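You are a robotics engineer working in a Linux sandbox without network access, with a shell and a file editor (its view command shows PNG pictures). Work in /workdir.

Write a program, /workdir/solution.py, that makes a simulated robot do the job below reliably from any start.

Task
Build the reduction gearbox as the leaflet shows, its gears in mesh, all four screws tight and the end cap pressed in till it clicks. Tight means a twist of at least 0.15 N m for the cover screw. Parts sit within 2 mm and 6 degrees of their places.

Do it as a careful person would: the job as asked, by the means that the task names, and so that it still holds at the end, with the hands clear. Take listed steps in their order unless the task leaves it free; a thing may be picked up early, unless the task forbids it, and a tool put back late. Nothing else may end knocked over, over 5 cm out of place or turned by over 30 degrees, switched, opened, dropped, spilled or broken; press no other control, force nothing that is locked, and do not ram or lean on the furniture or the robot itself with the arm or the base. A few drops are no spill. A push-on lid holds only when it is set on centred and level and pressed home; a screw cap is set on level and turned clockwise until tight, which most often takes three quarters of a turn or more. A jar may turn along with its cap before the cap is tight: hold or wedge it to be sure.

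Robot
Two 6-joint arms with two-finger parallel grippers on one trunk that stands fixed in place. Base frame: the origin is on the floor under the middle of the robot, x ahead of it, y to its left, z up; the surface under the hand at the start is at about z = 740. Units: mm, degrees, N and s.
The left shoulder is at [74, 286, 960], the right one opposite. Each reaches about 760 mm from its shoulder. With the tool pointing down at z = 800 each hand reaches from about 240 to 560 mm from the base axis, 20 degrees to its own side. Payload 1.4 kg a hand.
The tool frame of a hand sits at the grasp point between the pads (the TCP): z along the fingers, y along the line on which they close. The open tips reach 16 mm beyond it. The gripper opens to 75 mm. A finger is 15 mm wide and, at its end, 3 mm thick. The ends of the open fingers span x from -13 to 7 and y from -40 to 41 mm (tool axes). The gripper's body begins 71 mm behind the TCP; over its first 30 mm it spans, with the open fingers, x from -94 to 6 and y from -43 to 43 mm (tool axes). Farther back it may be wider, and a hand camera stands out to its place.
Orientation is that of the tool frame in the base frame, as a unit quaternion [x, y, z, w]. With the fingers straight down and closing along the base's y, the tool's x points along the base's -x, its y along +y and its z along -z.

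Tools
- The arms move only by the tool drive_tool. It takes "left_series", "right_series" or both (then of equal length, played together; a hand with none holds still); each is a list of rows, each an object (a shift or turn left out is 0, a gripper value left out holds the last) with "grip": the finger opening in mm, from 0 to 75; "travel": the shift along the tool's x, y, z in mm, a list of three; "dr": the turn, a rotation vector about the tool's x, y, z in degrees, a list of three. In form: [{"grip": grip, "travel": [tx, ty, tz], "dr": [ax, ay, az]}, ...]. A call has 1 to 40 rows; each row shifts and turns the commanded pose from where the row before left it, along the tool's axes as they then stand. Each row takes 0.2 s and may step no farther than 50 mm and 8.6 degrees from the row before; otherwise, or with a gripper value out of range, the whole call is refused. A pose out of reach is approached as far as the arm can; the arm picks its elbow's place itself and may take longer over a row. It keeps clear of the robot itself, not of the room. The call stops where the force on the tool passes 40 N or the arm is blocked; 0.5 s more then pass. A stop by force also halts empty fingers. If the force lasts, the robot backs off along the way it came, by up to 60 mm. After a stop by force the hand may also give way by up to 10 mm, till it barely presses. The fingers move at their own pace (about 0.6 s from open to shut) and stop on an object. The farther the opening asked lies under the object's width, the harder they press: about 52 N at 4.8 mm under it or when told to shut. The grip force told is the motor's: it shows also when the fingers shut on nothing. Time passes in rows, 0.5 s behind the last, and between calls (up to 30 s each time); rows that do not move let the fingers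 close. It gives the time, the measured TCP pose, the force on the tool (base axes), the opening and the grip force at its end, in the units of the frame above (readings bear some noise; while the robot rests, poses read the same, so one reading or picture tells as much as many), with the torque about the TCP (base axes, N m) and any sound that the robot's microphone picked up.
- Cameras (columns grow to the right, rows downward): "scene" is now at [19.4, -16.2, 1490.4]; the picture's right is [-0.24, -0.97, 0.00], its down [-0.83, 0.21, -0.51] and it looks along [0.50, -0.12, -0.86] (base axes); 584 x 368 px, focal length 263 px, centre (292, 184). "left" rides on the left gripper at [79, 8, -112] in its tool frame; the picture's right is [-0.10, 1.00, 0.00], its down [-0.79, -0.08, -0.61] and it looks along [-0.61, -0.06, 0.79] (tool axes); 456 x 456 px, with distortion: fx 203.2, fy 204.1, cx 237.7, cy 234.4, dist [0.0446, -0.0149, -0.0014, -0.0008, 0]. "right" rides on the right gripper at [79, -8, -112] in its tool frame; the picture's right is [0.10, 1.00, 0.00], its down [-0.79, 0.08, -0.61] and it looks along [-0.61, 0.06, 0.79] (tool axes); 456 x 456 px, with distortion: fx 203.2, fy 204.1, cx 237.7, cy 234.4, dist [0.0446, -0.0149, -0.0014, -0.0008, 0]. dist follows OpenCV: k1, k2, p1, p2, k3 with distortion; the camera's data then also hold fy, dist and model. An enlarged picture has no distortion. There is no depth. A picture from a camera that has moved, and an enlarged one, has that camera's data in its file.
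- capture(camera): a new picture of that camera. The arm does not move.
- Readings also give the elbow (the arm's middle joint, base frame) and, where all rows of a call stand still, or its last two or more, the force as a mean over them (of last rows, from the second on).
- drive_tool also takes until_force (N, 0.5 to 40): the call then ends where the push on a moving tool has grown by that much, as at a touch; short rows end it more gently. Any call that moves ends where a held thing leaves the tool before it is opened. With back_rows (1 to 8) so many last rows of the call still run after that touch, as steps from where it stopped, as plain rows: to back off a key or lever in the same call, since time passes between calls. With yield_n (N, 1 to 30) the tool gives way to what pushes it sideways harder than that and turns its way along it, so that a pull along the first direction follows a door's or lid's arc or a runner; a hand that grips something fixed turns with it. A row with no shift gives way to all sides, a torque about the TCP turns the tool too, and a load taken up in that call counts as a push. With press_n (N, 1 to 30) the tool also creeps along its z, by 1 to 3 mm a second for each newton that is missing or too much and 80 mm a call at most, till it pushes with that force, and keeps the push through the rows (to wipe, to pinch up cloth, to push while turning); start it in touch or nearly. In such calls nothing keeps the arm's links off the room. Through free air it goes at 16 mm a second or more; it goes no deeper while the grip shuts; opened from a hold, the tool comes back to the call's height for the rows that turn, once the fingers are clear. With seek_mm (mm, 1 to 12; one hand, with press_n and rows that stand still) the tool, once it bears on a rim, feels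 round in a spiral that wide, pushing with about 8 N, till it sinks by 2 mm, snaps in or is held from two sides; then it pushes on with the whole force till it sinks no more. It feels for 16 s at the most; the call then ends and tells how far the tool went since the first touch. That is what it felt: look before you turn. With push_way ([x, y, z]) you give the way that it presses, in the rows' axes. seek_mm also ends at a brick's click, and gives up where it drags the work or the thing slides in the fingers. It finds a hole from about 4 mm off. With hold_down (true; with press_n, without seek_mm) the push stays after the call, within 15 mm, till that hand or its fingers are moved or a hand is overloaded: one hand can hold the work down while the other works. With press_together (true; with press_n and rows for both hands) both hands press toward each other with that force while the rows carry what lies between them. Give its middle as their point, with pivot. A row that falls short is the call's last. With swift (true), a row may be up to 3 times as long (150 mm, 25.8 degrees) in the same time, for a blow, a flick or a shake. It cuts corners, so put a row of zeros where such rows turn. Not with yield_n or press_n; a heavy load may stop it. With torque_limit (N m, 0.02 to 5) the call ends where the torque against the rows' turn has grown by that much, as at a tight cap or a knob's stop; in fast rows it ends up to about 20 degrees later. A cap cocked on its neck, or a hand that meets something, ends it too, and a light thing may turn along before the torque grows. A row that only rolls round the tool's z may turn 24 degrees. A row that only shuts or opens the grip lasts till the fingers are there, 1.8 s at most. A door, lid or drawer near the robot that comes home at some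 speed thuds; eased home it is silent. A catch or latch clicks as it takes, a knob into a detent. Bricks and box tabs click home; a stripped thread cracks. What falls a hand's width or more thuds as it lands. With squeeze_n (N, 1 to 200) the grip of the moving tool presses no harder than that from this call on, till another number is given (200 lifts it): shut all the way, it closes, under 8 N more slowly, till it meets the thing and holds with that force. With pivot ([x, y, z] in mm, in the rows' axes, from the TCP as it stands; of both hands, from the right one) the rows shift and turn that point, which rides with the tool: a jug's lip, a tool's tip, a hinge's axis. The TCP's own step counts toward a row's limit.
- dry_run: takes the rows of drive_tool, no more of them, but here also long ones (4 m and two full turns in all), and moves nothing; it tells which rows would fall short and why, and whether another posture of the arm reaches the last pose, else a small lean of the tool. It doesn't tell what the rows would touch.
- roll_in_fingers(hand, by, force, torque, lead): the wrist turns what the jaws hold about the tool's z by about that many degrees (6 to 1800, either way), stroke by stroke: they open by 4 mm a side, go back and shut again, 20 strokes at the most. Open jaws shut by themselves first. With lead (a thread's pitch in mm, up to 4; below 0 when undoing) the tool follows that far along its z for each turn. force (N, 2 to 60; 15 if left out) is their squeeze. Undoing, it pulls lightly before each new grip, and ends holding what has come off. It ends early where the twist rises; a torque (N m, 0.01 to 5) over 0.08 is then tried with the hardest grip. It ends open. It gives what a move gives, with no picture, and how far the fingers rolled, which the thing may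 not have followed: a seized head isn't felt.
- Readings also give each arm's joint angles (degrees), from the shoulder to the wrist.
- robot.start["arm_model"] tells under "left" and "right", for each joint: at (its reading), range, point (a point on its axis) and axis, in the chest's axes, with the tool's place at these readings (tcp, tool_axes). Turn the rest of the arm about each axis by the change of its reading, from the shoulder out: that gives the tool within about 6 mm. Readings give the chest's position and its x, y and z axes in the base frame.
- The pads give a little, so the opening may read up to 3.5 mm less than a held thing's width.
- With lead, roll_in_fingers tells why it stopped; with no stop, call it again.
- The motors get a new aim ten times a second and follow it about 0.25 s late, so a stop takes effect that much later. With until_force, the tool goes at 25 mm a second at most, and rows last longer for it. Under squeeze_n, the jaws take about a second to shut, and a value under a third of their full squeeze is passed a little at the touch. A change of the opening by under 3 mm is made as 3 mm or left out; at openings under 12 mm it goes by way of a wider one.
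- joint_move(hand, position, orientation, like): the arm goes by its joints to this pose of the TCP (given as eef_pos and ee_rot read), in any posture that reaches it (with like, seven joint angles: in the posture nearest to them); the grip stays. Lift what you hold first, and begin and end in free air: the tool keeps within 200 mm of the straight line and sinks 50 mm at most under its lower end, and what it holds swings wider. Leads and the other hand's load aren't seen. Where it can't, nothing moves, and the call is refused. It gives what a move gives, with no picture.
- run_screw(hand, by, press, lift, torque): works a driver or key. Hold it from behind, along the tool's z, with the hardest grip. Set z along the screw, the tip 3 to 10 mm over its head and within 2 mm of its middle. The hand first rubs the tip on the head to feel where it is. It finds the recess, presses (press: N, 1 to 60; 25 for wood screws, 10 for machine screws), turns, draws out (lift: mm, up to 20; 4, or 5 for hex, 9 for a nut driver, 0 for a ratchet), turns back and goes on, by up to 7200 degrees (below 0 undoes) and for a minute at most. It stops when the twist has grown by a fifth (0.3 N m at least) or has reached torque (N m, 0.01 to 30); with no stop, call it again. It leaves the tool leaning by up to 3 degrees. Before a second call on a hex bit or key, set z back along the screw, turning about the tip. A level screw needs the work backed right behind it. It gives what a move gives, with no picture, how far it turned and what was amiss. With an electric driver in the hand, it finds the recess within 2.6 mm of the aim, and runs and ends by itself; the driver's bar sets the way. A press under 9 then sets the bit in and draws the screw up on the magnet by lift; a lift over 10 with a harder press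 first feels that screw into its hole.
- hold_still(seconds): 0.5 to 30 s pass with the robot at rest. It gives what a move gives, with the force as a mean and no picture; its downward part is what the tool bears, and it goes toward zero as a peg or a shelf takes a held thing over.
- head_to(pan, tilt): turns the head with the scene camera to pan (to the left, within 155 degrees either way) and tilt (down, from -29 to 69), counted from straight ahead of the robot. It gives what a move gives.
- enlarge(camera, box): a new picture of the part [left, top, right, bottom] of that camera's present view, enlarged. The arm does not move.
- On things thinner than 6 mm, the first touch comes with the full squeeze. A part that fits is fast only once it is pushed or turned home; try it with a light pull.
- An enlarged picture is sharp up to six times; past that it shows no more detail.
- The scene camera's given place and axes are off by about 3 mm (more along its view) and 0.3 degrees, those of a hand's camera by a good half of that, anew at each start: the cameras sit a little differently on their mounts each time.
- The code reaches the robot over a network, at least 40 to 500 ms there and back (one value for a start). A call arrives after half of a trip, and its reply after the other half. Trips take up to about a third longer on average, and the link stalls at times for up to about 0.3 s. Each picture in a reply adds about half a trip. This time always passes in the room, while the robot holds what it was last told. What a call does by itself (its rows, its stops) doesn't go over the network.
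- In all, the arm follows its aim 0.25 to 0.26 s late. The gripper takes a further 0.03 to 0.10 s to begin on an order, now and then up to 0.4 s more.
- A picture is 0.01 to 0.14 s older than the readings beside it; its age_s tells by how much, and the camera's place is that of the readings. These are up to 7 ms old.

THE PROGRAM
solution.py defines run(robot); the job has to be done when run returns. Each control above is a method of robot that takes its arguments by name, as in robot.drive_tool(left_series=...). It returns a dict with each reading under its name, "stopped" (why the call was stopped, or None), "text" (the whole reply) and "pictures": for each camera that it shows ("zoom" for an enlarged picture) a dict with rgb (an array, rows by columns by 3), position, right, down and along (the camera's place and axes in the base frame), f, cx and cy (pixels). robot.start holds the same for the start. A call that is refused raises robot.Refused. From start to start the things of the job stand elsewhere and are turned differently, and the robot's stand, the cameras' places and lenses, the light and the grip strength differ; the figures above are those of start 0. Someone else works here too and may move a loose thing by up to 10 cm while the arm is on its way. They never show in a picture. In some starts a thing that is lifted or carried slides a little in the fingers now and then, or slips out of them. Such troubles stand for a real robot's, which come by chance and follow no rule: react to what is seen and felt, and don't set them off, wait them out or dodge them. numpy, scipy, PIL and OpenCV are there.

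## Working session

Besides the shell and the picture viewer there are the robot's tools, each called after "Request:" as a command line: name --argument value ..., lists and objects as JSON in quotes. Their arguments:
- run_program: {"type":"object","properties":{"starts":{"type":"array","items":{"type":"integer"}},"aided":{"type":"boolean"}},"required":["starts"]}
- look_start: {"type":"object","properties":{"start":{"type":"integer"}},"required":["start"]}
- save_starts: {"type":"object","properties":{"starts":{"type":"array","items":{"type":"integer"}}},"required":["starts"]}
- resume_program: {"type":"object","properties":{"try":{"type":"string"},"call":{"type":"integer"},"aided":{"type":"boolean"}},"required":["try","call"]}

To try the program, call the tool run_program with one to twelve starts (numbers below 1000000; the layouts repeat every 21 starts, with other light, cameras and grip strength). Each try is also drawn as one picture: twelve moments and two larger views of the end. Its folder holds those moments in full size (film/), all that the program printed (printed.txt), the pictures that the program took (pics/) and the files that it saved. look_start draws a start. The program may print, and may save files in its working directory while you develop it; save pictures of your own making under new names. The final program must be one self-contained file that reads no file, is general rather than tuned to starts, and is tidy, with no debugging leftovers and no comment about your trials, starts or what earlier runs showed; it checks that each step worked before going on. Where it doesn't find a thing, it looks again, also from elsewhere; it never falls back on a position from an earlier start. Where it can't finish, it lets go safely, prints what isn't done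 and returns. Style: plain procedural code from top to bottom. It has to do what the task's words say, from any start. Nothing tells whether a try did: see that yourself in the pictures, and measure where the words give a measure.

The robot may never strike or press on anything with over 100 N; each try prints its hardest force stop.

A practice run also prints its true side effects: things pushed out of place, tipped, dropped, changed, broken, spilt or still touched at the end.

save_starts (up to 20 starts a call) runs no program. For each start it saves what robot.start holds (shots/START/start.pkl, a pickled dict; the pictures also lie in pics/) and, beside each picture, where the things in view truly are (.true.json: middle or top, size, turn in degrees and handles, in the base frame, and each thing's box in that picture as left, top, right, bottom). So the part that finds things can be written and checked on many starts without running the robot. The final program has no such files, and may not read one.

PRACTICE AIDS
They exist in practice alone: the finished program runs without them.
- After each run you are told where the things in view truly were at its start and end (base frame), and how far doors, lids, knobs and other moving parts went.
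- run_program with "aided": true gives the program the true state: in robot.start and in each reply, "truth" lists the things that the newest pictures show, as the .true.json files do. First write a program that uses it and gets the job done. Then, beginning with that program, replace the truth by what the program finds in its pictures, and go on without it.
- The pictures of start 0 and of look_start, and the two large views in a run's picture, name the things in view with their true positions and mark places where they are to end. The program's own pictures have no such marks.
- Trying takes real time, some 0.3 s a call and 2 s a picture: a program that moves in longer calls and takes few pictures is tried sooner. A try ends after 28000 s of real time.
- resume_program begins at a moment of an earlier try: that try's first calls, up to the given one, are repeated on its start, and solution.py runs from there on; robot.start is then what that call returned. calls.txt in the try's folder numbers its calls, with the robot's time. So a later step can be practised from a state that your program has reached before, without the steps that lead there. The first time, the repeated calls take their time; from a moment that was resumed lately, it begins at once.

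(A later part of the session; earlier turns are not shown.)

```bash
cd /workdir && cat src/5_motion.py
```

```text
# ---------------------------------------------------------------- keeping clear

MARGINS = {1: np.inf, 3: 3.0, 6: 1.0, 12: 0.3}   # what it costs a grasp to come so near to something


def built():
    """The kinds and poses of the parts that are in the gearbox so far."""
    return [(kind, state["housing"]["pose"] @ seat) for kind, seat in state["built"]]


def obstacles(*spared):
    """Maps of the heights of everything but some things, as they are and widened by each margin."""
    heights = state["fixtures"].copy()
    things = [(thing["kind"], thing["pose"]) for thing in state["things"] if id(thing) not in map(id, spared)] + built()
    for kind, pose in sorted(things, key=lambda item: not SHAPES[item[0]]["hollows"]):
        for block in SHAPES[kind]["blocks"]:
            points = apply(pose, block_points(block, 3))
            paint(heights, points, points[:, 2].max())
        for hollow in SHAPES[kind]["hollows"]:
            paint(heights, apply(pose, block_points(hollow, 3)), pose[2, 3] + max(hollow[5], 0), lower=True)
    return {margin: cv2.dilate(heights, round_kernel(margin)) for margin in (0, *MARGINS)}


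def clearance(heights, poses, points):
    """For each pose, by how much the points of its frame stay above a map."""
    places = apply(poses, points)
    return (places[..., 2] - look_up(heights, places)).min(-1)


def crowding(maps, poses, points):
    """For each pose, the cost of how near the points of its frame come to other things."""
    cost = np.zeros(poses.shape[:-2])
    near = cost == 0
    for margin, price in sorted(MARGINS.items(), reverse=True):
        near[near] = clearance(maps[margin], poses[near], points) < 0
        cost[near] += price
    return cost


def hand_points(hand):
    """Points on the hand and on what it holds, in the tool frame."""
    points = [both_fingers(opening(hand)), body_points(hand)]
    if state["held"][hand]:
        thing, grasp = state["held"][hand]
        points += [apply(inv(grasp), block_points(block, 8)) for block in SHAPES[thing["kind"]]["blocks"]]
    return np.vstack(points)


def lifted(hand, pose, level):
    """A tool pose brought up to a level, and leaning outward as far as the arm needs to get there."""
    place = np.maximum(pose[:3, 3], [-np.inf, -np.inf, level])
    axis = np.cross(place - arm_base(hand), Z)
    poses = frame(place) @ turn(axis / norm(axis), np.arange(0, 41, 2)) @ frame(axes=pose[:3, :3])
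    return poses[np.minimum(room(hand, poses), 4).argmax()]


def route(hand, goal):
    """Tool poses up, across at the lowest level that clears everything, and down to the goal, with a halt at each corner."""
    start, points = tool(hand), hand_points(hand)
    heights = obstacles(state["held"][hand] and state["held"][hand][0])[12]
    for level in np.arange(BENCH + 40, BENCH + 300, 15):
        ends = np.array([lifted(hand, pose, level) for pose in (start, goal)])
        joints = np.clip(inverse(hand, ends)[0], LIMITS[:, 0] + [0, 0, 18, 0, 0, 0] + 1, LIMITS[:, 1] - 1)
        path = forward(hand, np.linspace(*joints, 50))
        if clearance(heights, path, points).min() > 14 and trunk_room(path).min() > min(0, *trunk_room(ends)) - 5:
            break
    steps = inv(path[:-1]) @ path[1:]
    pace = max(max(norm(six[:3]) / 44, norm(six[3:]) / 7.8) for six in map(untwist, steps))
    path = forward(hand, np.linspace(*joints, int(49 * pace) + 2))
    return [path[0], *path, path[-1], goal]


def travel(hand, goal, grip=None):
    """Takes a hand to a pose in free air, with the other arm out of its way."""
    for other in SIDE:
        if other != hand:
            park(other)
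    state["parked"].discard(hand)
    move(hand, route(hand, goal), grip=grip, step=45)


def park(hand):
    if hand not in state["parked"]:
        rest = frame([90, 570 * SIDE[hand], 1000]) @ pointing(83 * SIDE[hand], 0)
        drive(hand, route(hand, rest), step=45)
        state["parked"].add(hand)


def viewpoints(hand, target, ranges=(90, 140)):
    """Free tool poses from which the hand camera looks steeply at a point, past the fingers."""
    azimuth = heading(target - arm_base(hand))
    poses = np.array([frame(target) @ pointing(azimuth + aside, tilt) @ frame([-ahead, 0, -far]) for far in ranges
                      for tilt, ahead in ((0, -20), (15, -10), (-20, -20), (30, 10), (45, 35))
                      for aside in (0, 25, -25, 50, -50, 80, -80)])
    return poses[(room(hand, poses) > 10) & (clearance(obstacles()[12], poses, hand_points(hand)) > 25)]


# ---------------------------------------------------------------- calibration

SIGHTINGS = 4   # of the housing, for each arm


def calibrate_camera(hand):
    """Finds where the hand camera sits on the gripper, from the outline of the open fingers."""
    points, tangents = [], []
    for side in (1, -1):
        corners = (FINGER_EDGE + Y * opening(hand) / 2) * [1, side, 1]
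        for a, b in zip(corners, corners[1:]):
            shares = np.linspace(0.12, 0.88, 24) if norm(b - a) > 5 else np.linspace(0.3, 0.7, 4)
            points.append(a + np.outer(shares, b - a))
            tangents.append(np.tile(side * (b - a) / norm(b - a), (len(shares), 1)))
    model = {"points": np.vstack(points), "tangents": np.vstack(tangents), "polarity": -np.ones(len(np.vstack(points)))}
    lens = dict(state["lens"][hand], pose=state["mount"][hand])
    view = dict(zoom(hand, lens, model["points"] * [1, 1.15, 1]), pose=lens["pose"])
    pose, quality = fit(view, model, np.eye(4), (2, 2, 2, 0.12, 0.12, 0.12), reaches=(14, 12, 8, 5, 3, 2.5))
    if quality > 0.5:
        state["mount"][hand] = inv(pose) @ lens["pose"]
    return quality > 0.5


def solve_offsets(sightings):
    """Finds the offsets of the joint readings and the housing's pose that agree best with the
    sightings. Gives how far each sighting is off then, in units of the usual scatter."""
    guess, before = state["housing"]["pose"], np.ravel([state["offsets"][hand] for hand in SIDE])

    def unpack(numbers):
        return dict(zip(SIDE, numbers[3:].reshape(2, 6))), guess @ twist(np.r_[numbers[:2], 0, 0, 0, numbers[2]])

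    def errors(numbers):
        offsets, housing = unpack(numbers)
        misses = [untwist(inv(housing) @ shifted_joints(hand, read, offsets[hand]) @ seen)
                  for hand, read, seen in sightings]
        return np.r_[(np.array(misses) / [1, 1, 1.3, 0.35, 0.35, 0.25]).ravel(), numbers[:3] / [5, 5, 1], numbers[3:] / 1.7]

    solution = least_squares(errors, np.r_[0, 0, 0, before], loss="soft_l1")
    state["offsets"], pose = unpack(solution.x)
    return pose, abs(solution.fun[:-15]).reshape(-1, 6).max(1)


def calibrate_arms():
    """Looks at the housing from several postures of each arm that can get there. Gives its pose."""
    sightings, pose = [], state["housing"]["pose"]
    state["ready"], views = set(), {hand: viewpoints(hand, apply(pose, Z * FLANGE)) for hand in SIDE}
    for hand, poses in views.items():
        if len(poses) < np.clip(max(map(len, views.values())), SIGHTINGS, 12):
            continue
        joints, order = inverse(hand, poses)[0], [0]
        while len(order) < SIGHTINGS:
            order.append(norm((joints[:, None] - joints[order]) / [1, 1, 1, 1, 1, 2], axis=2).min(1).argmax())
        for count, index in enumerate(sorted(order, key=lambda k: joints[k, 5])):
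            travel(hand, poses[index], grip=75)
            if hand not in state["mounted"] and calibrate_camera(hand):
                state["mounted"].add(hand)
            view = camera_view(hand, surround(SHAPES["housing"], pose, 25 if count else 55))
            guesses = [pose @ frame(Z * rise) @ turn(Z, yaw) for rise in (0, -12, 12) for yaw in (0, -4, 4)]
            seen, _ = match(view, SHAPES["housing"], guesses, 25 if count else 55, (15, 15, 15, 4, 4, 4))
            seen, quality = fit(view, SHAPES["housing"], seen, (15, 15, 15, 4, 4, 4))
            if quality > 0.55:
                sightings.append((hand, read_pose(hand), inv(tool(hand)) @ seen))
                pose, misses = solve_offsets(sightings)
        agreeing = sightings and sum(misses[[seen[0] == hand for seen in sightings]] < 4)
        require(agreeing and agreeing >= SIGHTINGS - 1, "the sightings of the housing disagree")
        state["ready"].add(hand)
    require(state["ready"], "the housing is out of reach")
    return pose


# ---------------------------------------------------------------- surveying

def head_tiles():
    for hand in SIDE:
        park(hand)
    whole = state["lens"]["scene"]
    return [enlarged("scene", whole, pixels(whole, [x, y, BENCH]), whole["f"] / 950) for x, y in TILES]


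def loose(kind):
    """The things of a kind that aren't built in yet, the nearest to the gearbox first."""
    return sorted((thing for thing in state["things"] if thing["kind"] == kind),
                  key=lambda thing: norm((thing["pose"] - state["housing"]["pose"])[:2, 3]))


def wanted():
    """How many parts of each kind are still to be built in."""
    return {kind: count - [other for other, _ in state["built"]].count(kind) for kind, count in COUNTS.items()}


def on_gearbox(thing):
    place = apply(inv(state["housing"]["pose"]), thing["pose"][:3, 3])
    return place[2] > 4 and abs(place[0]) < 94 and abs(place[1]) < 48


def survey(tiles):
    """Maps the bench anew from the head camera's pictures. Parts known to lie on the gearbox are kept,
    and so are those that aren't recognised this time if there is still something in their place."""
    view = stitch([dict(tile, pose=state["head error"] @ tile["pose"]) for tile in tiles])
    masks, housing = colours(view), state["housing"]
    covered = any(thing["kind"] == "cover" and on_gearbox(thing) for thing in state["things"])
    pose = None if covered else find_slab(view, gearbox_shape())
    if pose is not None:
        housing["pose"] = pose if pose[:3, 0] @ housing["pose"][:3, 0] > 0 else pose @ turn(Z, 180)
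    things = [thing for thing in state["things"] if thing is not housing and on_gearbox(thing)] + [housing]
    for kind, pose in [(thing["kind"], thing["pose"]) for thing in things] + built():
        hide_thing(view, kind, pose)
    missing = {kind: count - [thing["kind"] for thing in things].count(kind) for kind, count in wanted().items()}
    pose = find_slab(view, SHAPES["cover"]) if missing["cover"] else None
    if pose is not None:
        things.append({"kind": "cover", "pose": pose})
        hide_thing(view, "cover", pose)
    state["mat"], state["fixtures"] = hide_clutter(view, masks)
    racks = add_fixtures(view, masks, state["fixtures"])
    things += find_loose(view, masks, missing, racks)
    for thing in state["things"]:
        kind = thing["kind"]
        if kind in COUNTS and [other["kind"] for other in things].count(kind) < wanted()[kind]:
            inside = silhouette(view, SHAPES[kind]["blocks"], thing["pose"])
            if (inside & masks["thing"] & (view["free"] > 0)).sum() > inside.sum() / 2:
                things.append(thing)
    state["things"] = things


def calibrate():
    """Maps the bench, calibrates the arms on the housing, and fits the head camera to them."""
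    tiles = head_tiles()
    survey(tiles)
    view = camera_view("scene", surround(SHAPES["housing"], state["housing"]["pose"], 25))
    seen, quality = match(view, SHAPES["housing"], [state["housing"]["pose"]], 15, (20, 20, 20, 3, 3, 3))
    require(quality > 0.5, "the housing isn't found")
    correction = calibrate_arms() @ inv(seen)
    require(norm(apply(correction, seen[:3, 3]) - seen[:3, 3]) < 35, "the housing has been moved")
    state["head error"] = correction @ state["head error"]
    survey(tiles)


def scan(kind):
    """Searches the bench with the hand cameras for parts of a kind that the head camera doesn't see."""
    for hand in sorted(state["ready"], key=lambda hand: (hand == "left") == (kind in ("screw", "cap", "cover"))):
        for x, y in ((440, 190), (560, 330), (460, 470), (580, 60), (380, 20), (340, 350)):
            missing = wanted()[kind] - len(loose(kind))
            spot = np.array([x, y * SIDE[hand], BENCH])
            poses = viewpoints(hand, spot, ranges=(190, 150))
            if missing <= 0 or not len(poses):
                continue
            travel(hand, poses[0], grip=75)
            view = stitch([camera_view(hand, spot + 150 * np.array([X, -X, Y, -Y]))])
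            masks = colours(view)
            view["free"] *= state["mat"]
            for other in [(thing["kind"], thing["pose"]) for thing in state["things"]] + built():
                hide_thing(view, *other)
            racks = add_fixtures(view, masks, state["fixtures"].copy())
            state["things"] += find_loose(view, masks, dict(dict.fromkeys(COUNTS, 0), **{kind: missing}), racks)
    if not loose(kind):
        state["ruled out"] = []


def wake(robot):
    """Takes note of the cameras, and turns the head to the bench."""
    state.update(robot=robot, read=dict(robot.start), heard="", things=[], built=[], shunned=[], parked=set(),
                 mounted=set(), ready=set(), housing={"kind": "housing", "pose": standing(500, 0, 90)},
                 held=dict.fromkeys(SIDE), offsets=dict.fromkeys(SIDE, np.zeros(6)),
                 fixtures=np.full(MAP_SIZE, BENCH + 120, "f4"))
    state["head error"], state["ruled out"] = np.eye(4), []
    state["lens"] = {hand: as_view(robot.start["pictures"][hand]) for hand in SIDE}
    state["mount"] = {hand: inv(read_pose(hand)) @ state["lens"][hand]["pose"] for hand in SIDE}
    call("head_to", pan=0, tilt=58)
    state["lens"]["scene"] = as_view(call("capture", camera="scene")["pictures"]["scene"])
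```

```bash
cd /workdir && cat src/6_grasps.py
```

```text
# ---------------------------------------------------------------- choosing grasps

def hold(width, low, tilt, cost=0.0, at=np.eye(4), depth=2.0):
    """A way to hold a thing: in the frame at, the fingers lean by tilt and reach down to the height low."""
    axes, pad = pointing(0, tilt), np.array([3 * np.clip(tilt / 20, -1, 1), 0, 16 - depth])
    below = min(apply(axes, [[6, 0, 16], [-6, 0, 16]] - pad)[:, 2])
    return {"pose": at @ frame(Z * (low - below)) @ axes @ frame(-pad), "width": width, "cost": cost}


def tumbled_holds(kind, *sites):
    """Ways to hold a shaft that has fallen over, from any side at some sites of (height, width, cost)."""
    ways = [{"pose": frame(height * Z) @ pointing(0, angle) @ frame(-10 * Z), "width": width, "cost": cost}
            for height, width, cost in sites for angle in range(-180, 180, 6)]
    return [way for way in ways if distance(SHAPES[kind], apply(way["pose"], both_fingers(way["width"] + 3))).min() > 1]


def lying_holds():
    """Ways to take a lying screw square by its head."""
    return [hold(13, -4.7, tilt, 0, frame(20 * Z) @ turn(Y, -78) @ turn(Z, way), 3)
            for tilt in (-33, -27, -15, 0, 15, 28, 36, 43) for way in (0, 180)]


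def askew_holds():
    """Ways to take a lying screw at any angle to its axis, round its middle or its head."""
    ways = []
    for skew in np.arange(0.0, 360, 18):
        across, along = abs(np.cos(np.radians(skew))), abs(np.sin(np.radians(skew)))
        for height, width in [(12, min(13 * across + 24 * along, 25))] + [(20, 15)] * int(along < 0.7):
            at = frame(Z * height) @ turn(Y, -78) @ turn(Z, skew)
            ways += [hold(width, -0.5 - 0.21 * height, tilt, across * along, at, 3) for tilt in (-15, 0, 15, 28, 36, 43, 48)]
    return ways


def wall_holds(width, low, depth, places):
    """Ways to pinch a wall of the housing or the cover; a place is (x, y, the wall's heading, cost)."""
    return [hold(width, low, tilt, cost, turn(Z, half) @ frame([x, y, 0]) @ turn(Z, angle + way), depth)
            for x, y, angle, cost in places for half in (0, 180) for way in (0, 180)
            for tilt in (0, 10, 20, 28, 35, 39, 43, 47)]


TILTS = (0, 10, 20, 28, 35, 42, -12)
HOLDS = {
    "cover": [hold(42, 9, tilt, depth=4) for tilt in TILTS],
    "bearing": [hold(28, 2.5, tilt) for tilt in TILTS + (46, 49)],
    "cap": [hold(34, 4.5, tilt) for tilt in TILTS + (49,)],
    "cluster": [hold(17.1, 38.5, tilt, depth=3) for tilt in TILTS + (50, 58)],
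    "output": [hold(11.6, 56, tilt, depth=9) for tilt in TILTS + (50, 57, 64, 70)],
    "screw": [hold(13, 16.5, tilt) for tilt in TILTS] + lying_holds(),
}
HOLDS["pinion"] = HOLDS["output"]
TUMBLED_HOLDS = {"output": tumbled_holds("output", (60, 11.6, 0.5), (15, 62, 3)),
                 "pinion": tumbled_holds("pinion", (60, 11.6, 0.5), (30.5, 35, 3)),
                 "cluster": tumbled_holds("cluster", (30.5, 62, 3))}
SLIDING_HOLDS = {
    "housing": wall_holds(11, 22, 12, [(0, 42.5, 0, 0), (35, 42.5, 0, 1), (-35, 42.5, 0, 1)])
    + wall_holds(14, 22, 12, [(87, 0, 90, 1.5)]),
    "cover": wall_holds(42, 9, 4, [(0, 0, 0, 0), (35, 0, 0, 0.3)])
    + wall_holds(8.5, 9, 4, [(45 + 17.5 * np.sin(angle), 17.5 * np.cos(angle), -np.degrees(angle), 1)
                             for angle in np.radians(np.arange(0, 181, 15))]),
}
PRESSING_HOLDS = {
    "bearing": [hold(19, 8, tilt) for tilt in TILTS],
    "cocked": [hold(0, 8, tilt, at=frame(3 * np.sign(tilt) * X), depth=0) for tilt in TILTS],
    "cap": [hold(0, 12, tilt) for tilt in TILTS],
}
REGRASP = 2.0   # what it costs to set a thing down and take it up again
RELEASE = 2.5   # the gap that the fingers need to let go of a thing


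def blindness(maps, poses):
    """For each tool pose, the cost of something that stands between the hand camera and the fingertips."""
    sights = np.linspace([(0, -8, 12), (0, 8, 12)], [(79, 0, -112)] * 2, 20)[2:].reshape(-1, 3)
    return 4.0 * (clearance(maps[3], poses, sights) < -10)


def grazing(poses, in_gearbox):
    """For each tool pose, the cost of a hand camera that hangs too low for a good view of a seat."""
    eye = apply(poses, [(79, 0, -112)])[..., 0, 2] - BENCH - FLANGE
    return np.where(poses[..., 2, 0] < -0.7, np.inf, in_gearbox * np.maximum(55 - eye, 0) / 12)


def effort(hand, poses, width, gap, maps):
    """What it costs to have the hand at tool poses with each finger a gap away from the thing."""
    tilt, slant = 180 - lean(poses), abs(poses[..., 2, 1])
    cost = np.where((tilt < 72) & (slant < 0.65) & (hand in state["ready"]), (tilt / 45) ** 2 + 4 * slant ** 2, np.inf)
    for failed in state["shunned"]:
        cost += 2 * (norm((poses - failed)[..., :2, 3], axis=-1) < 30) * (norm((poses - failed)[..., :3, :3], axis=(-2, -1)) < 0.5)
    near = poses[np.isfinite(cost)]
    reach = np.minimum(room(hand, near), room(hand, raised(near, 50)) + 4)
    cost[np.isfinite(cost)] += np.where(reach > 6, np.clip(1 - reach / 40, 0, 1) + (inverse(hand, near)[0][:, 5] / 130) ** 2, np.inf)
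    near = poses[np.isfinite(cost)]
    fingers = np.vstack([both_fingers(width + 2 * gap), both_fingers(width + 4)])
    hitting = clearance(maps[12], near, body_points(hand)) < 4
    cost[np.isfinite(cost)] += np.where(hitting, np.inf, crowding(maps, near, fingers) + (gap > RELEASE) * blindness(maps, near))
    return cost


def grasp_costs(kind, poses, gap, maps, ways=None):
    """For each pose of a thing, and each hand's ways to hold it: the least cost, and the grasp for that."""
    spins = turn(Z, np.arange(0, 360, 180 if SHAPES[kind]["hollows"] else 15))
    costs, grasps = [], []
    for hand in SIDE:
        for way in ways or HOLDS[kind]:
            choice = spins @ way["pose"]
            cost = effort(hand, np.array(poses)[:, None] @ choice, way["width"], gap, maps)
            costs.append(cost.min(1) + way["cost"] / 2)
            grasps.append(choice[cost.argmin(1)])
    return np.transpose(costs), np.swapaxes(grasps, 0, 1)


def ground(maps):
    """For each spot of the map: its place, the free space round it (below zero within things) and how far it is from an arm."""
    free = (state["mat"] & (maps[1] <= BENCH)).astype("u1")
    places = MAP_CORNER - np.indices(MAP_SIZE).transpose(1, 2, 0)
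    space = cv2.distanceTransform(free, cv2.DIST_L2, 5) - cv2.distanceTransform(1 - free, cv2.DIST_L2, 5)
    return places, space, np.min([norm(places - arm_base(hand)[:2], axis=2) for hand in state["ready"]], 0)


def stage_poses(thing, maps):
    """Poses on free spots of the mat in which a thing can be set down: upright or as it has lain, and a shaft
    that lies head down also halfway up."""
    kind, leaning = thing["kind"], lean(thing["pose"])
    places, space, far = ground(maps)
    merit = np.where((space > 32) & (far > 270) & (far < 560), np.minimum(space, 75) - abs(far - 380) / 5, -np.inf)
    if kind == "cover":
        turns = [(0, azimuth) for azimuth in np.arange(0.0, 180, 15)]
    else:
        leans = [leaning] * int(leaning > 30) + [*RESTING_LEANS[kind][:1]] * int(kind in SHAFTS and leaning > 95)
        turns = [(angle, azimuth) for angle in leans for azimuth in np.arange(0.0, 360, 30)]
        turns += [(0, 0)] * (kind != "screw" or not turns)
    poses = []
    while np.isfinite(merit.max()) and len(poses) < 12 * len(turns):
        spot = places[np.unravel_index(merit.argmax(), MAP_SIZE)]
        merit[norm(places - spot, axis=2) < 70] = -np.inf
        for pose in (resting(kind, spot, *angles) for angles in turns):
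            points = apply(pose, SHAPES[kind]["points"])
            if look_up(state["mat"], points).all() and look_up(maps[12], points).max() <= BENCH:
                poses.append(pose)
    return poses


def plan_carry(thing, targets, maps):
    """The first carry on the cheapest way to bring a thing to one of some targets, with up to two stops on the bench."""
    kind = thing["kind"]
    ways = HOLDS[kind] + (TUMBLED_HOLDS.get(kind, []) if lean(thing["pose"]) > 30 else [])
    (wide,), (wide_grasps,) = grasp_costs(kind, [thing["pose"]], 6, maps, ways)
    (tight,), (tight_grasps,) = grasp_costs(kind, [thing["pose"]], 3, maps, ways)
    taking = np.minimum(wide, tight + 1.5)
    goals, onward = targets, [0.0] * len(targets)
    putting, releases = grasp_costs(kind, goals, RELEASE, maps, ways)
    putting += grazing(np.array(goals)[:, None] @ releases, goals[0][2, 3] > BENCH + 10)
    stages = stage_poses(thing, maps) if (taking + putting).min() > taking.min() + putting.min() + REGRASP else []
    if stages:
        costs, grasps = grasp_costs(kind, stages, 6, maps, ways)
        last = REGRASP + (costs + putting.min(0)).min(1)
        onward += list(np.minimum(last, REGRASP + ((costs[:, None] + costs).min(2) + last).min(1)))
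        goals, putting, releases = goals + stages, np.vstack([putting, costs]), np.vstack([releases, grasps])
    total = taking + putting + np.array(onward)[:, None]
    goal, k = np.unravel_index(total.argmin(), total.shape)
    grasp, gap = (wide_grasps[k], 6) if wide[k] <= taking[k] else (tight_grasps[k], 3)
    return {"cost": total.min(), "thing": thing, "hand": list(SIDE)[k // len(ways)], "grasp": grasp, "gap": gap,
            "width": ways[k % len(ways)]["width"], "final": goal < len(targets),
            "target": goals[goal] @ releases[goal, k] @ inv(grasp)}


def plan_snatch(thing, maps):
    """A carry to open ground for a lying screw that the fingers can take only askew, so that it may turn in them."""
    pose = thing["pose"] = resting("screw", middle_of("screw", thing["pose"]), 78, heading(thing["pose"][:3, 2]))
    stages, plans = np.reshape(stage_poses(thing, maps), (-1, 4, 4)), [{"cost": np.inf}]
    for hand in SIDE:
        for way in askew_holds():
            taking = effort(hand, pose @ way["pose"][None], way["width"], 4, maps)[0] + way["cost"] + 2 * REGRASP
            if np.isfinite(taking) and len(stages):
                total = taking + effort(hand, stages @ way["pose"], way["width"], 6, maps) + np.arange(len(stages)) / 50
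                plans.append({"cost": total.min(), "thing": thing, "hand": hand, "grasp": way["pose"], "gap": 4, "askew": True,
                              "width": way["width"], "final": False, "target": stages[total.argmin()]})
    return min(plans, key=lambda plan: plan["cost"])


def rake_spot(kind, pose):
    """The top of a flat thing where a fingertip gets hold of it: a screw's head, else the middle."""
    return np.r_[apply(pose, 20 * Z * (kind == "screw"))[:2], top_of(kind, pose)]


def plan_rake(thing, maps):
    """A stroke of the closed fingertips that draws a flat thing to open ground or toward an arm.
    The hand reaches farthest when it is rolled on its side."""
    kind, plans = thing["kind"], [{"cost": np.inf}]
    _, space, far = ground(maps)
    strokes = np.vstack([length * turn(Z, np.arange(0, 360, 15))[:, :3, 0] for length in range(20, 61, 5)])
    lanes = middle_of(kind, thing["pose"]) + strokes[:, None] * np.linspace(0, 1, 12)[:, None]
    widths = look_up(space, lanes)
    merit = np.minimum(widths, 30) - 1.5 * np.maximum(look_up(far, lanes), 600)
    gain = (merit[:, -1] - merit[:, 0]) * (widths.min(1) >= min(widths[0, 0] - 1, 19)) - norm(strokes, axis=1) / 20
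    stroke, spot = strokes[gain.argmax()], rake_spot(kind, thing["pose"])
    for hand in state["ready"] if gain.max() > 5 else ():
        choices = (-20, 15, 30, 42, 50, 55), (0, 70, -70, 100, -100), range(-60, 61, 20), (2, 7)[:1 + (kind == "screw")]
        tilts, rolls, asides, behinds = np.reshape(np.meshgrid(*choices), (4, -1))
        axes = pointing(heading(spot - arm_base(hand)) + asides, tilts) @ turn(Z, rolls)
        corners = apply(axes, [(x, y, 16) for x in (-6, 6) for y in (-1, 1)])
        touches = frame(-corners[np.arange(len(axes)), corners[..., 2].argmin(1)] - np.outer(behinds, stroke / norm(stroke))) @ axes
        poses = frame(spot + np.array([25 * Z, 2 * Z, 2 * Z + stroke / 2, 2 * Z + stroke]))[:, None] @ touches
        cost = 8 + (tilts / 45) ** 2 + abs(rolls) / 100 + abs(asides) / 200 + crowding(maps, poses, both_fingers(0)).max(0) / 4
        cost += blindness(maps, poses[1]) - (behinds > 2)
        cost[(room(hand, poses).min(0) < 3) | (clearance(maps[6], poses, body_points(hand)).min(0) < 3)] = np.inf
        plans.append({"cost": cost.min(), "thing": thing, "hand": hand, "touch": touches[cost.argmin()], "stroke": stroke})
    return min(plans, key=lambda plan: plan["cost"])


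def plan_slide(thing, unfitness, parts):
    """The cheapest straight slide of the housing or the cover to a place that is fit for the work. Movable
    parts are in its way if it would meet them, or if the housing would end between them and the arms."""
    kind, slab = thing["kind"], SHAPES[thing["kind"]]["blocks"][0][:5]
    maps, rim = obstacles(thing, *parts), outline(*slab, 1, 8)[0]
    steps = np.mgrid[-280:41:20, -240:241:20, -75:76:15].reshape(3, -1).T[:, None] * np.linspace(0, 1, 11)[:, None]
    paths = frame(steps * [1, 1, 0]) @ thing["pose"] @ turn(Z, steps[..., 2])
    cost = 2 * norm(steps[:, -1] / [100, 100, 60], axis=1) + crowding(maps, paths[:, 1:], rim).max(1)
    for margin, price in ((8, np.inf), (20, 1), (35, 1)):
        cost[~look_up(cv2.erode(state["mat"].astype("u1"), round_kernel(margin)), apply(paths[:, -1], rim)).all(1)] += price
    cost[np.isfinite(cost)] += unfitness(paths[np.isfinite(cost), -1], maps)
    in_way = np.zeros((len(paths), len(parts)), bool)
    for k, part in enumerate(parts):
        spot, size = middle_of(part["kind"], part["pose"]), max(block[2] for block in SHAPES[part["kind"]]["blocks"])
        in_way[:, k] = (block_distance(apply(inv(paths), [spot]), slab + (-99, 99)) < size + 14).any((1, 2))
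        back = min(((arm_base(hand) - spot) * [1, 1, 0] for hand in SIDE), key=norm)
        if kind == "housing" and norm(back) > 500:
            lane = spot + np.outer([40, 80, 120], back / norm(back))
            in_way[:, k] |= (block_distance(apply(inv(paths[:, -1]), lane), slab + (-99, 99)) < 15).any(1)
    cost += REGRASP * in_way.sum(1)
    cheapest, plans = np.argsort(cost)[:150], [{"cost": np.inf}]
    for hand in SIDE:
        ways = SLIDING_HOLDS[kind]
        starting = np.array([effort(hand, thing["pose"] @ way["pose"][None], way["width"], 6, maps)[0] + way["cost"] for way in ways])
        for way in (ways[k] for k in np.argsort(starting)[:25] if np.isfinite(starting[k])):
            total = cost[cheapest] + way["cost"] + 2 * effort(hand, paths[cheapest, ::2] @ way["pose"], way["width"], 6, maps).max(1)
            k = cheapest[total.argmin()]
            plans.append({"cost": total.min(), "thing": thing, "hand": hand, "grasp": way["pose"], "gap": 6,
                          "width": way["width"], "path": paths[k], "in way": [parts[n] for n in np.flatnonzero(in_way[k])]})
    return min(plans, key=lambda plan: plan["cost"])


# ---------------------------------------------------------------- looking with the hand camera

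def holding(hand):
    """The kind of the thing in a hand, and its pose."""
    thing, grasp = state["held"][hand]
    return thing["kind"], tool(hand) @ inv(grasp)


def look(camera, model, poses, span, spread, before=(), least=0.45, **scene):
    """Where a camera finds a thing that is expected at one of some poses behind others, or None."""
    view = dict(camera_view(camera, surround(model, poses[0], np.max(span) + 6)), **scene)
    for other in before:
        hide_thing(view, *other)
    pose, quality = recognise(view, model, poses, span, spread)
    return pose if quality > least else None


def look_in_hand(hand):
    """Measures how the thing sits in the fingers; it may have slid or swung between the pads.
    A screw that is seen along its axis shows only where its head is."""
    require(opening(hand) > 6, "the part has slipped out of the fingers")
    thing, grasp = state["held"][hand]
    model, pad, eye = SHAPES[thing["kind"]], frame(12 * Z), (grasp @ state["mount"][hand])[:3, 3]
    spread = (2, 2, 2, 3, 3, 1.5 if model["hollows"] else 0.01)
    near = [(x, 0, 0, 0, 0, 0) for x in (0, -3, 3)]
    far = [(x, 0, z, 0, swing, 0) for x in (0, -4, 4) for z in (0, -4, 4, 8) for swing in (0, -5, 5, -10, 10, -17, 17)]
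    if thing["kind"] == "screw" and norm(eye[:2]) < 0.4 * eye[2]:
        spread, far = (2, 2, 0.1, 0.1, 0.1, 0.01), [(x, 0, 0, 0, 0, 0) for x in (-1.5, 1.5, 5)]
    for slips in (near, far):
        guesses = [tool(hand) @ pad @ twist(slip) @ inv(grasp @ pad) for slip in slips]
        seen = look(hand, model, guesses, (1, 2.5), spread, least=0.5)
        if seen is not None:
            state["held"][hand] = thing, inv(seen) @ tool(hand)
            return
    raise Trouble("the part doesn't sit in the fingers as it should")


def look_at_gearbox(hand, span, *before):
    """The housing's pose as a hand camera sees it now, past some things and what the hand holds."""
    before += (holding(hand),) if state["held"][hand] else ()
    ahead = (tool(hand) @ state["mount"][hand])[:3, 2] * [1, 1, 0]
    guesses = [frame(share * span * ahead) @ state["housing"]["pose"] for share in (0, -0.4, 0.4)]
    seen = look(hand, gearbox_shape(), guesses, span, (6, 6, 5, 0.7, 0.7, 2), before, least=0.5)
    require(seen is not None, "the gearbox isn't seen where it was")
    state["housing"]["pose"] = standing(*apply(seen, Z * FLANGE)[:2], heading(seen[:3, 0]))
    return seen


# ---------------------------------------------------------------- moving things on the bench

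def top_of(kind, pose):
    return max(apply(pose, block_points(block, 3))[:, 2].max() for block in SHAPES[kind]["blocks"])


def forget(thing):
    state["things"] = [other for other in state["things"] if other is not thing]


def locate(hand, thing, pose, span, doubt):
    """Where the hand camera finds a resting thing within span mm of a pose. One that leans may also point
    up to doubt degrees another way, and where that is any way, a shaft may also lean otherwise."""
    kind, middle = thing["kind"], middle_of(thing["kind"], pose)
    turns = sorted(range(-doubt, doubt + 1, 8), key=abs) if lean(pose) > 12 else [0]
    guesses = [frame(middle) @ turn(Z, angle) @ frame(-middle) @ pose for angle in turns]
    if kind in SHAFTS and len(turns) > 20:
        guesses += resting_poses(kind, middle)
    least = 0.38 if lean(pose) > 12 else 0.45
    for reach in (span, 14) if span < 14 else (span,):
        seen = look(hand, SHAPES[kind], guesses, reach, rest_spread(kind, pose, height=4), least=least, heights=obstacles(thing)[0])
        if seen is not None:
            return seen
    if kind != "housing":
        state["ruled out"].append((kind, thing["pose"]))
        forget(thing)
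    raise Trouble(f"the {kind} isn't where it was")


def note(thing, seen):
    """Enters a thing in the map as a hand camera has seen it; small shifts are put down to the arm."""
    shift = middle_of(thing["kind"], thing["pose"]) - middle_of(thing["kind"], seen)
    thing["pose"] = frame(shift if norm(shift[:2]) < 7 else shift * Z) @ seen


def pick(plan):
    """Finds a thing with the hand camera and grasps it. Tells whether it did: a thing that is found
    to point another way than planned for is only noted."""
    hand, thing, grasp = plan["hand"], plan["thing"], plan["grasp"]
    kind, pose = thing["kind"], thing["pose"]
    above = top_of(kind, pose) - apply(pose @ grasp, both_fingers(0))[:, 2].min()
    travel(hand, raised(pose @ grasp, above + 35), grip=plan["width"] + 2 * plan["gap"])
    for span, doubt in ((24, 176), (6, 8), (4, 0), (4, 0)):
        pose = locate(hand, thing, pose, span, doubt)
        if lean(inv(thing["pose"]) @ pose) > 12:
            note(thing, pose)
            return False
        goal = raised(pose @ grasp, above + 6)
        if span < 24 and norm((goal - tool(hand))[:2, 3]) < 1.2:
            break
        move(hand, [goal])
    move(hand, [pose @ grasp], step=10)
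    set_grip(hand, 0)
    centring = frame(Y * (inv(tool(hand)) @ pose @ grasp)[1, 3])
    state["held"][hand] = thing, inv(pose) @ tool(hand) @ centring
    if opening(hand) < 5 or abs(opening(hand) - plan["width"] + 1) > 3 and "askew" not in plan:
        let_go(hand, plan["gap"], above + 20)
        raise Trouble(f"the fingers have missed the {kind}")
    return True


def let_go(hand, gap, rise):
    """Opens the fingers by a gap on each side and lifts the hand away."""
    state["held"][hand][0]["pose"], state["held"][hand] = holding(hand)[1], None
    set_grip(hand, opening(hand) + 1.2 + 2 * gap)
    move(hand, [raised(tool(hand), rise)], step=15)


def set_down(hand, target, square=True):
    """Sets the held thing down on the bench; if it was grasped square, after a look at how it sits."""
    travel(hand, raised(target @ state["held"][hand][1], 14))
    if square:
        with suppress(Trouble):
            look_in_hand(hand)
    thing, grasp = state["held"][hand]
    move(hand, [raised(target @ grasp, 5)], step=8)
    move(hand, [raised(target @ grasp, -1.5)], step=3)
    let_go(hand, 5, top_of(thing["kind"], target) - BENCH + 10)
    thing["pose"] = target


def put_away(hand):
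    """Sets the held thing down on the nearest free spot that suits the way it is held."""
    thing, grasp = state["held"][hand]
    maps = obstacles(thing)
    spins = turn(Z, np.arange(0, 360, 360 if SHAPES[thing["kind"]]["hollows"] else 15))
    poses = (np.array(stage_poses(thing, maps)).reshape(-1, 1, 4, 4) @ spins).reshape(-1, 4, 4)
    cost = effort(hand, poses @ grasp, opening(hand), 6, maps) + norm((poses - tool(hand))[:, :2, 3], axis=1) / 200
    set_down(hand, poses[cost.argmin()] if np.isfinite(cost).any() else thing["pose"])


def rake(plan):
    """Sets the closed fingertips on a flat thing with a light push and draws it along."""
    hand, thing, stroke = plan["hand"], plan["thing"], frame(plan["stroke"])
    kind, pose = thing["kind"], thing["pose"]
    travel(hand, raised(frame(rake_spot(kind, pose)) @ plan["touch"], 25), grip=0)
    for span, doubt, height in ((24, 176, 10), (6, 8, 6), (4, 8, 3)):
        pose = locate(hand, thing, pose, span, doubt)
        touch = frame(rake_spot(kind, pose)) @ plan["touch"]
        move(hand, [raised(touch, height)], step=10)
    commands = [straining(hand, raised(aim, -2), np.r_[-2 * Z, 0, 0, 0]) for aim in (touch, stroke @ touch)]
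    move(hand, [raised(touch, -2), *commands, raised(stroke @ touch, 20)], step=4, start=raised(touch, height))
    move(hand, [lifted(hand, stroke @ touch, BENCH + 110)])
    note(thing, locate(hand, thing, frame(plan["stroke"] / 2) @ pose, 40, 176))


def plan_fetch(things, targets):
    """The best first move to bring one of some things to one of the targets."""
    plans = []
    for thing in things:
        plans.append(plan_carry(thing, targets, obstacles(thing)))
        if plans[-1]["cost"] < 3:
            break
    for thing in things if min(plan["cost"] for plan in plans) > 7 else ():
        if thing["kind"] == "screw" and lean(thing["pose"]) > 45:
            plans.append(plan_snatch(thing, obstacles(thing)))
        if top_of(thing["kind"], thing["pose"]) < BENCH + 17:
            plans.append(plan_rake(thing, obstacles(thing)))
    return min(plans, key=lambda plan: plan["cost"])


def fetch(things, targets):
    """Takes up one of some things so that the hand can bring it to one of the targets. Where no one
    grasp will do, it moves the thing to a better spot first and takes it up anew. Gives the last plan."""
    for _ in range(8):
        plan = plan_fetch(things, targets)
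        require(np.isfinite(plan["cost"]), f"the {things[0]['kind']} can't be grasped where it lies")
        if "stroke" in plan:
            rake(plan)
        elif pick(plan):
            if plan["final"]:
                return plan
            set_down(plan["hand"], plan["target"], "askew" not in plan)
        things = [plan["thing"]]
    raise Trouble(f"the {things[0]['kind']} can't be brought to its place")


def slide(plan):
    """Pinches the housing or the cover and drags it along a path, with a level force that grows as needed."""
    hand, thing = plan["hand"], plan["thing"]
    pick(plan)
    command = aim = tool(hand)
    goal = plan["path"][-1] @ inv(thing["pose"]) @ command
    load, level = np.zeros(6), [0, 1, 5]
    for _ in range(40):
        here = tool(hand)
        left, lag = (np.r_[(pose - here)[:2, 3], untwist(pose @ inv(here))[5]] for pose in (goal, aim))
        if norm(left / [6, 6, 3]) < 1 or norm(load[:2]) > 32 or abs(load[5]) > 2.6:
            break
        give = jacobian(hand, here)[:, level]
        load[level] += np.linalg.solve(give.T / np.degrees(STIFFNESS) @ give, lag * [0.001, 0.001, np.radians(1)])
        left *= max(0, 1 - 1 / norm(left / [18, 18, 7]))
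        aim = frame([-left[0], -left[1], 0]) @ frame(goal[:3, 3], (turn(Z, -left[2]) @ goal)[:3, :3])
        command, start = straining(hand, aim, load), command
        if drive(hand, [command], step=12, rest=1, start=start)["stopped"]:
            command = tool(hand)
            break
    drive(hand, [tool(hand)], step=12, rest=2, start=command)
    let_go(hand, 6, 45)
    thing["pose"] = standing(*thing["pose"][:2, 3], heading(thing["pose"][:3, 0]))


def relocate(thing, unfitness):
    """Slides the housing or the cover to a better place if that pays, after clearing its way. Tells whether it did."""
    movable = [other for other in state["things"] if not SHAPES[other["kind"]]["hollows"]]
    for _ in range(12):
        present = unfitness(thing["pose"][None], obstacles(thing))[0]
        plan = plan_slide(thing, unfitness, movable) if present > 4 else {"cost": np.inf}
        if plan["cost"] + 1 >= present:
            break
        if not plan["in way"]:
            slide(plan)
            return True
        part = max(plan["in way"], key=lambda part: top_of(part["kind"], part["pose"]))
        maps = obstacles(part)
        for heights in maps.values():
            paint(heights, apply(plan["path"], outline(0, 0, 115, 70, 30, 0, 20)[0]).reshape(-1, 3), BENCH + 60)
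        targets = stage_poses(part, maps)
        if targets and np.isfinite(plan_fetch([part], targets)["cost"]):
            carry = fetch([part], targets)
            set_down(carry["hand"], carry["target"])
        else:
            movable = [other for other in movable if other is not part]
    return False
```

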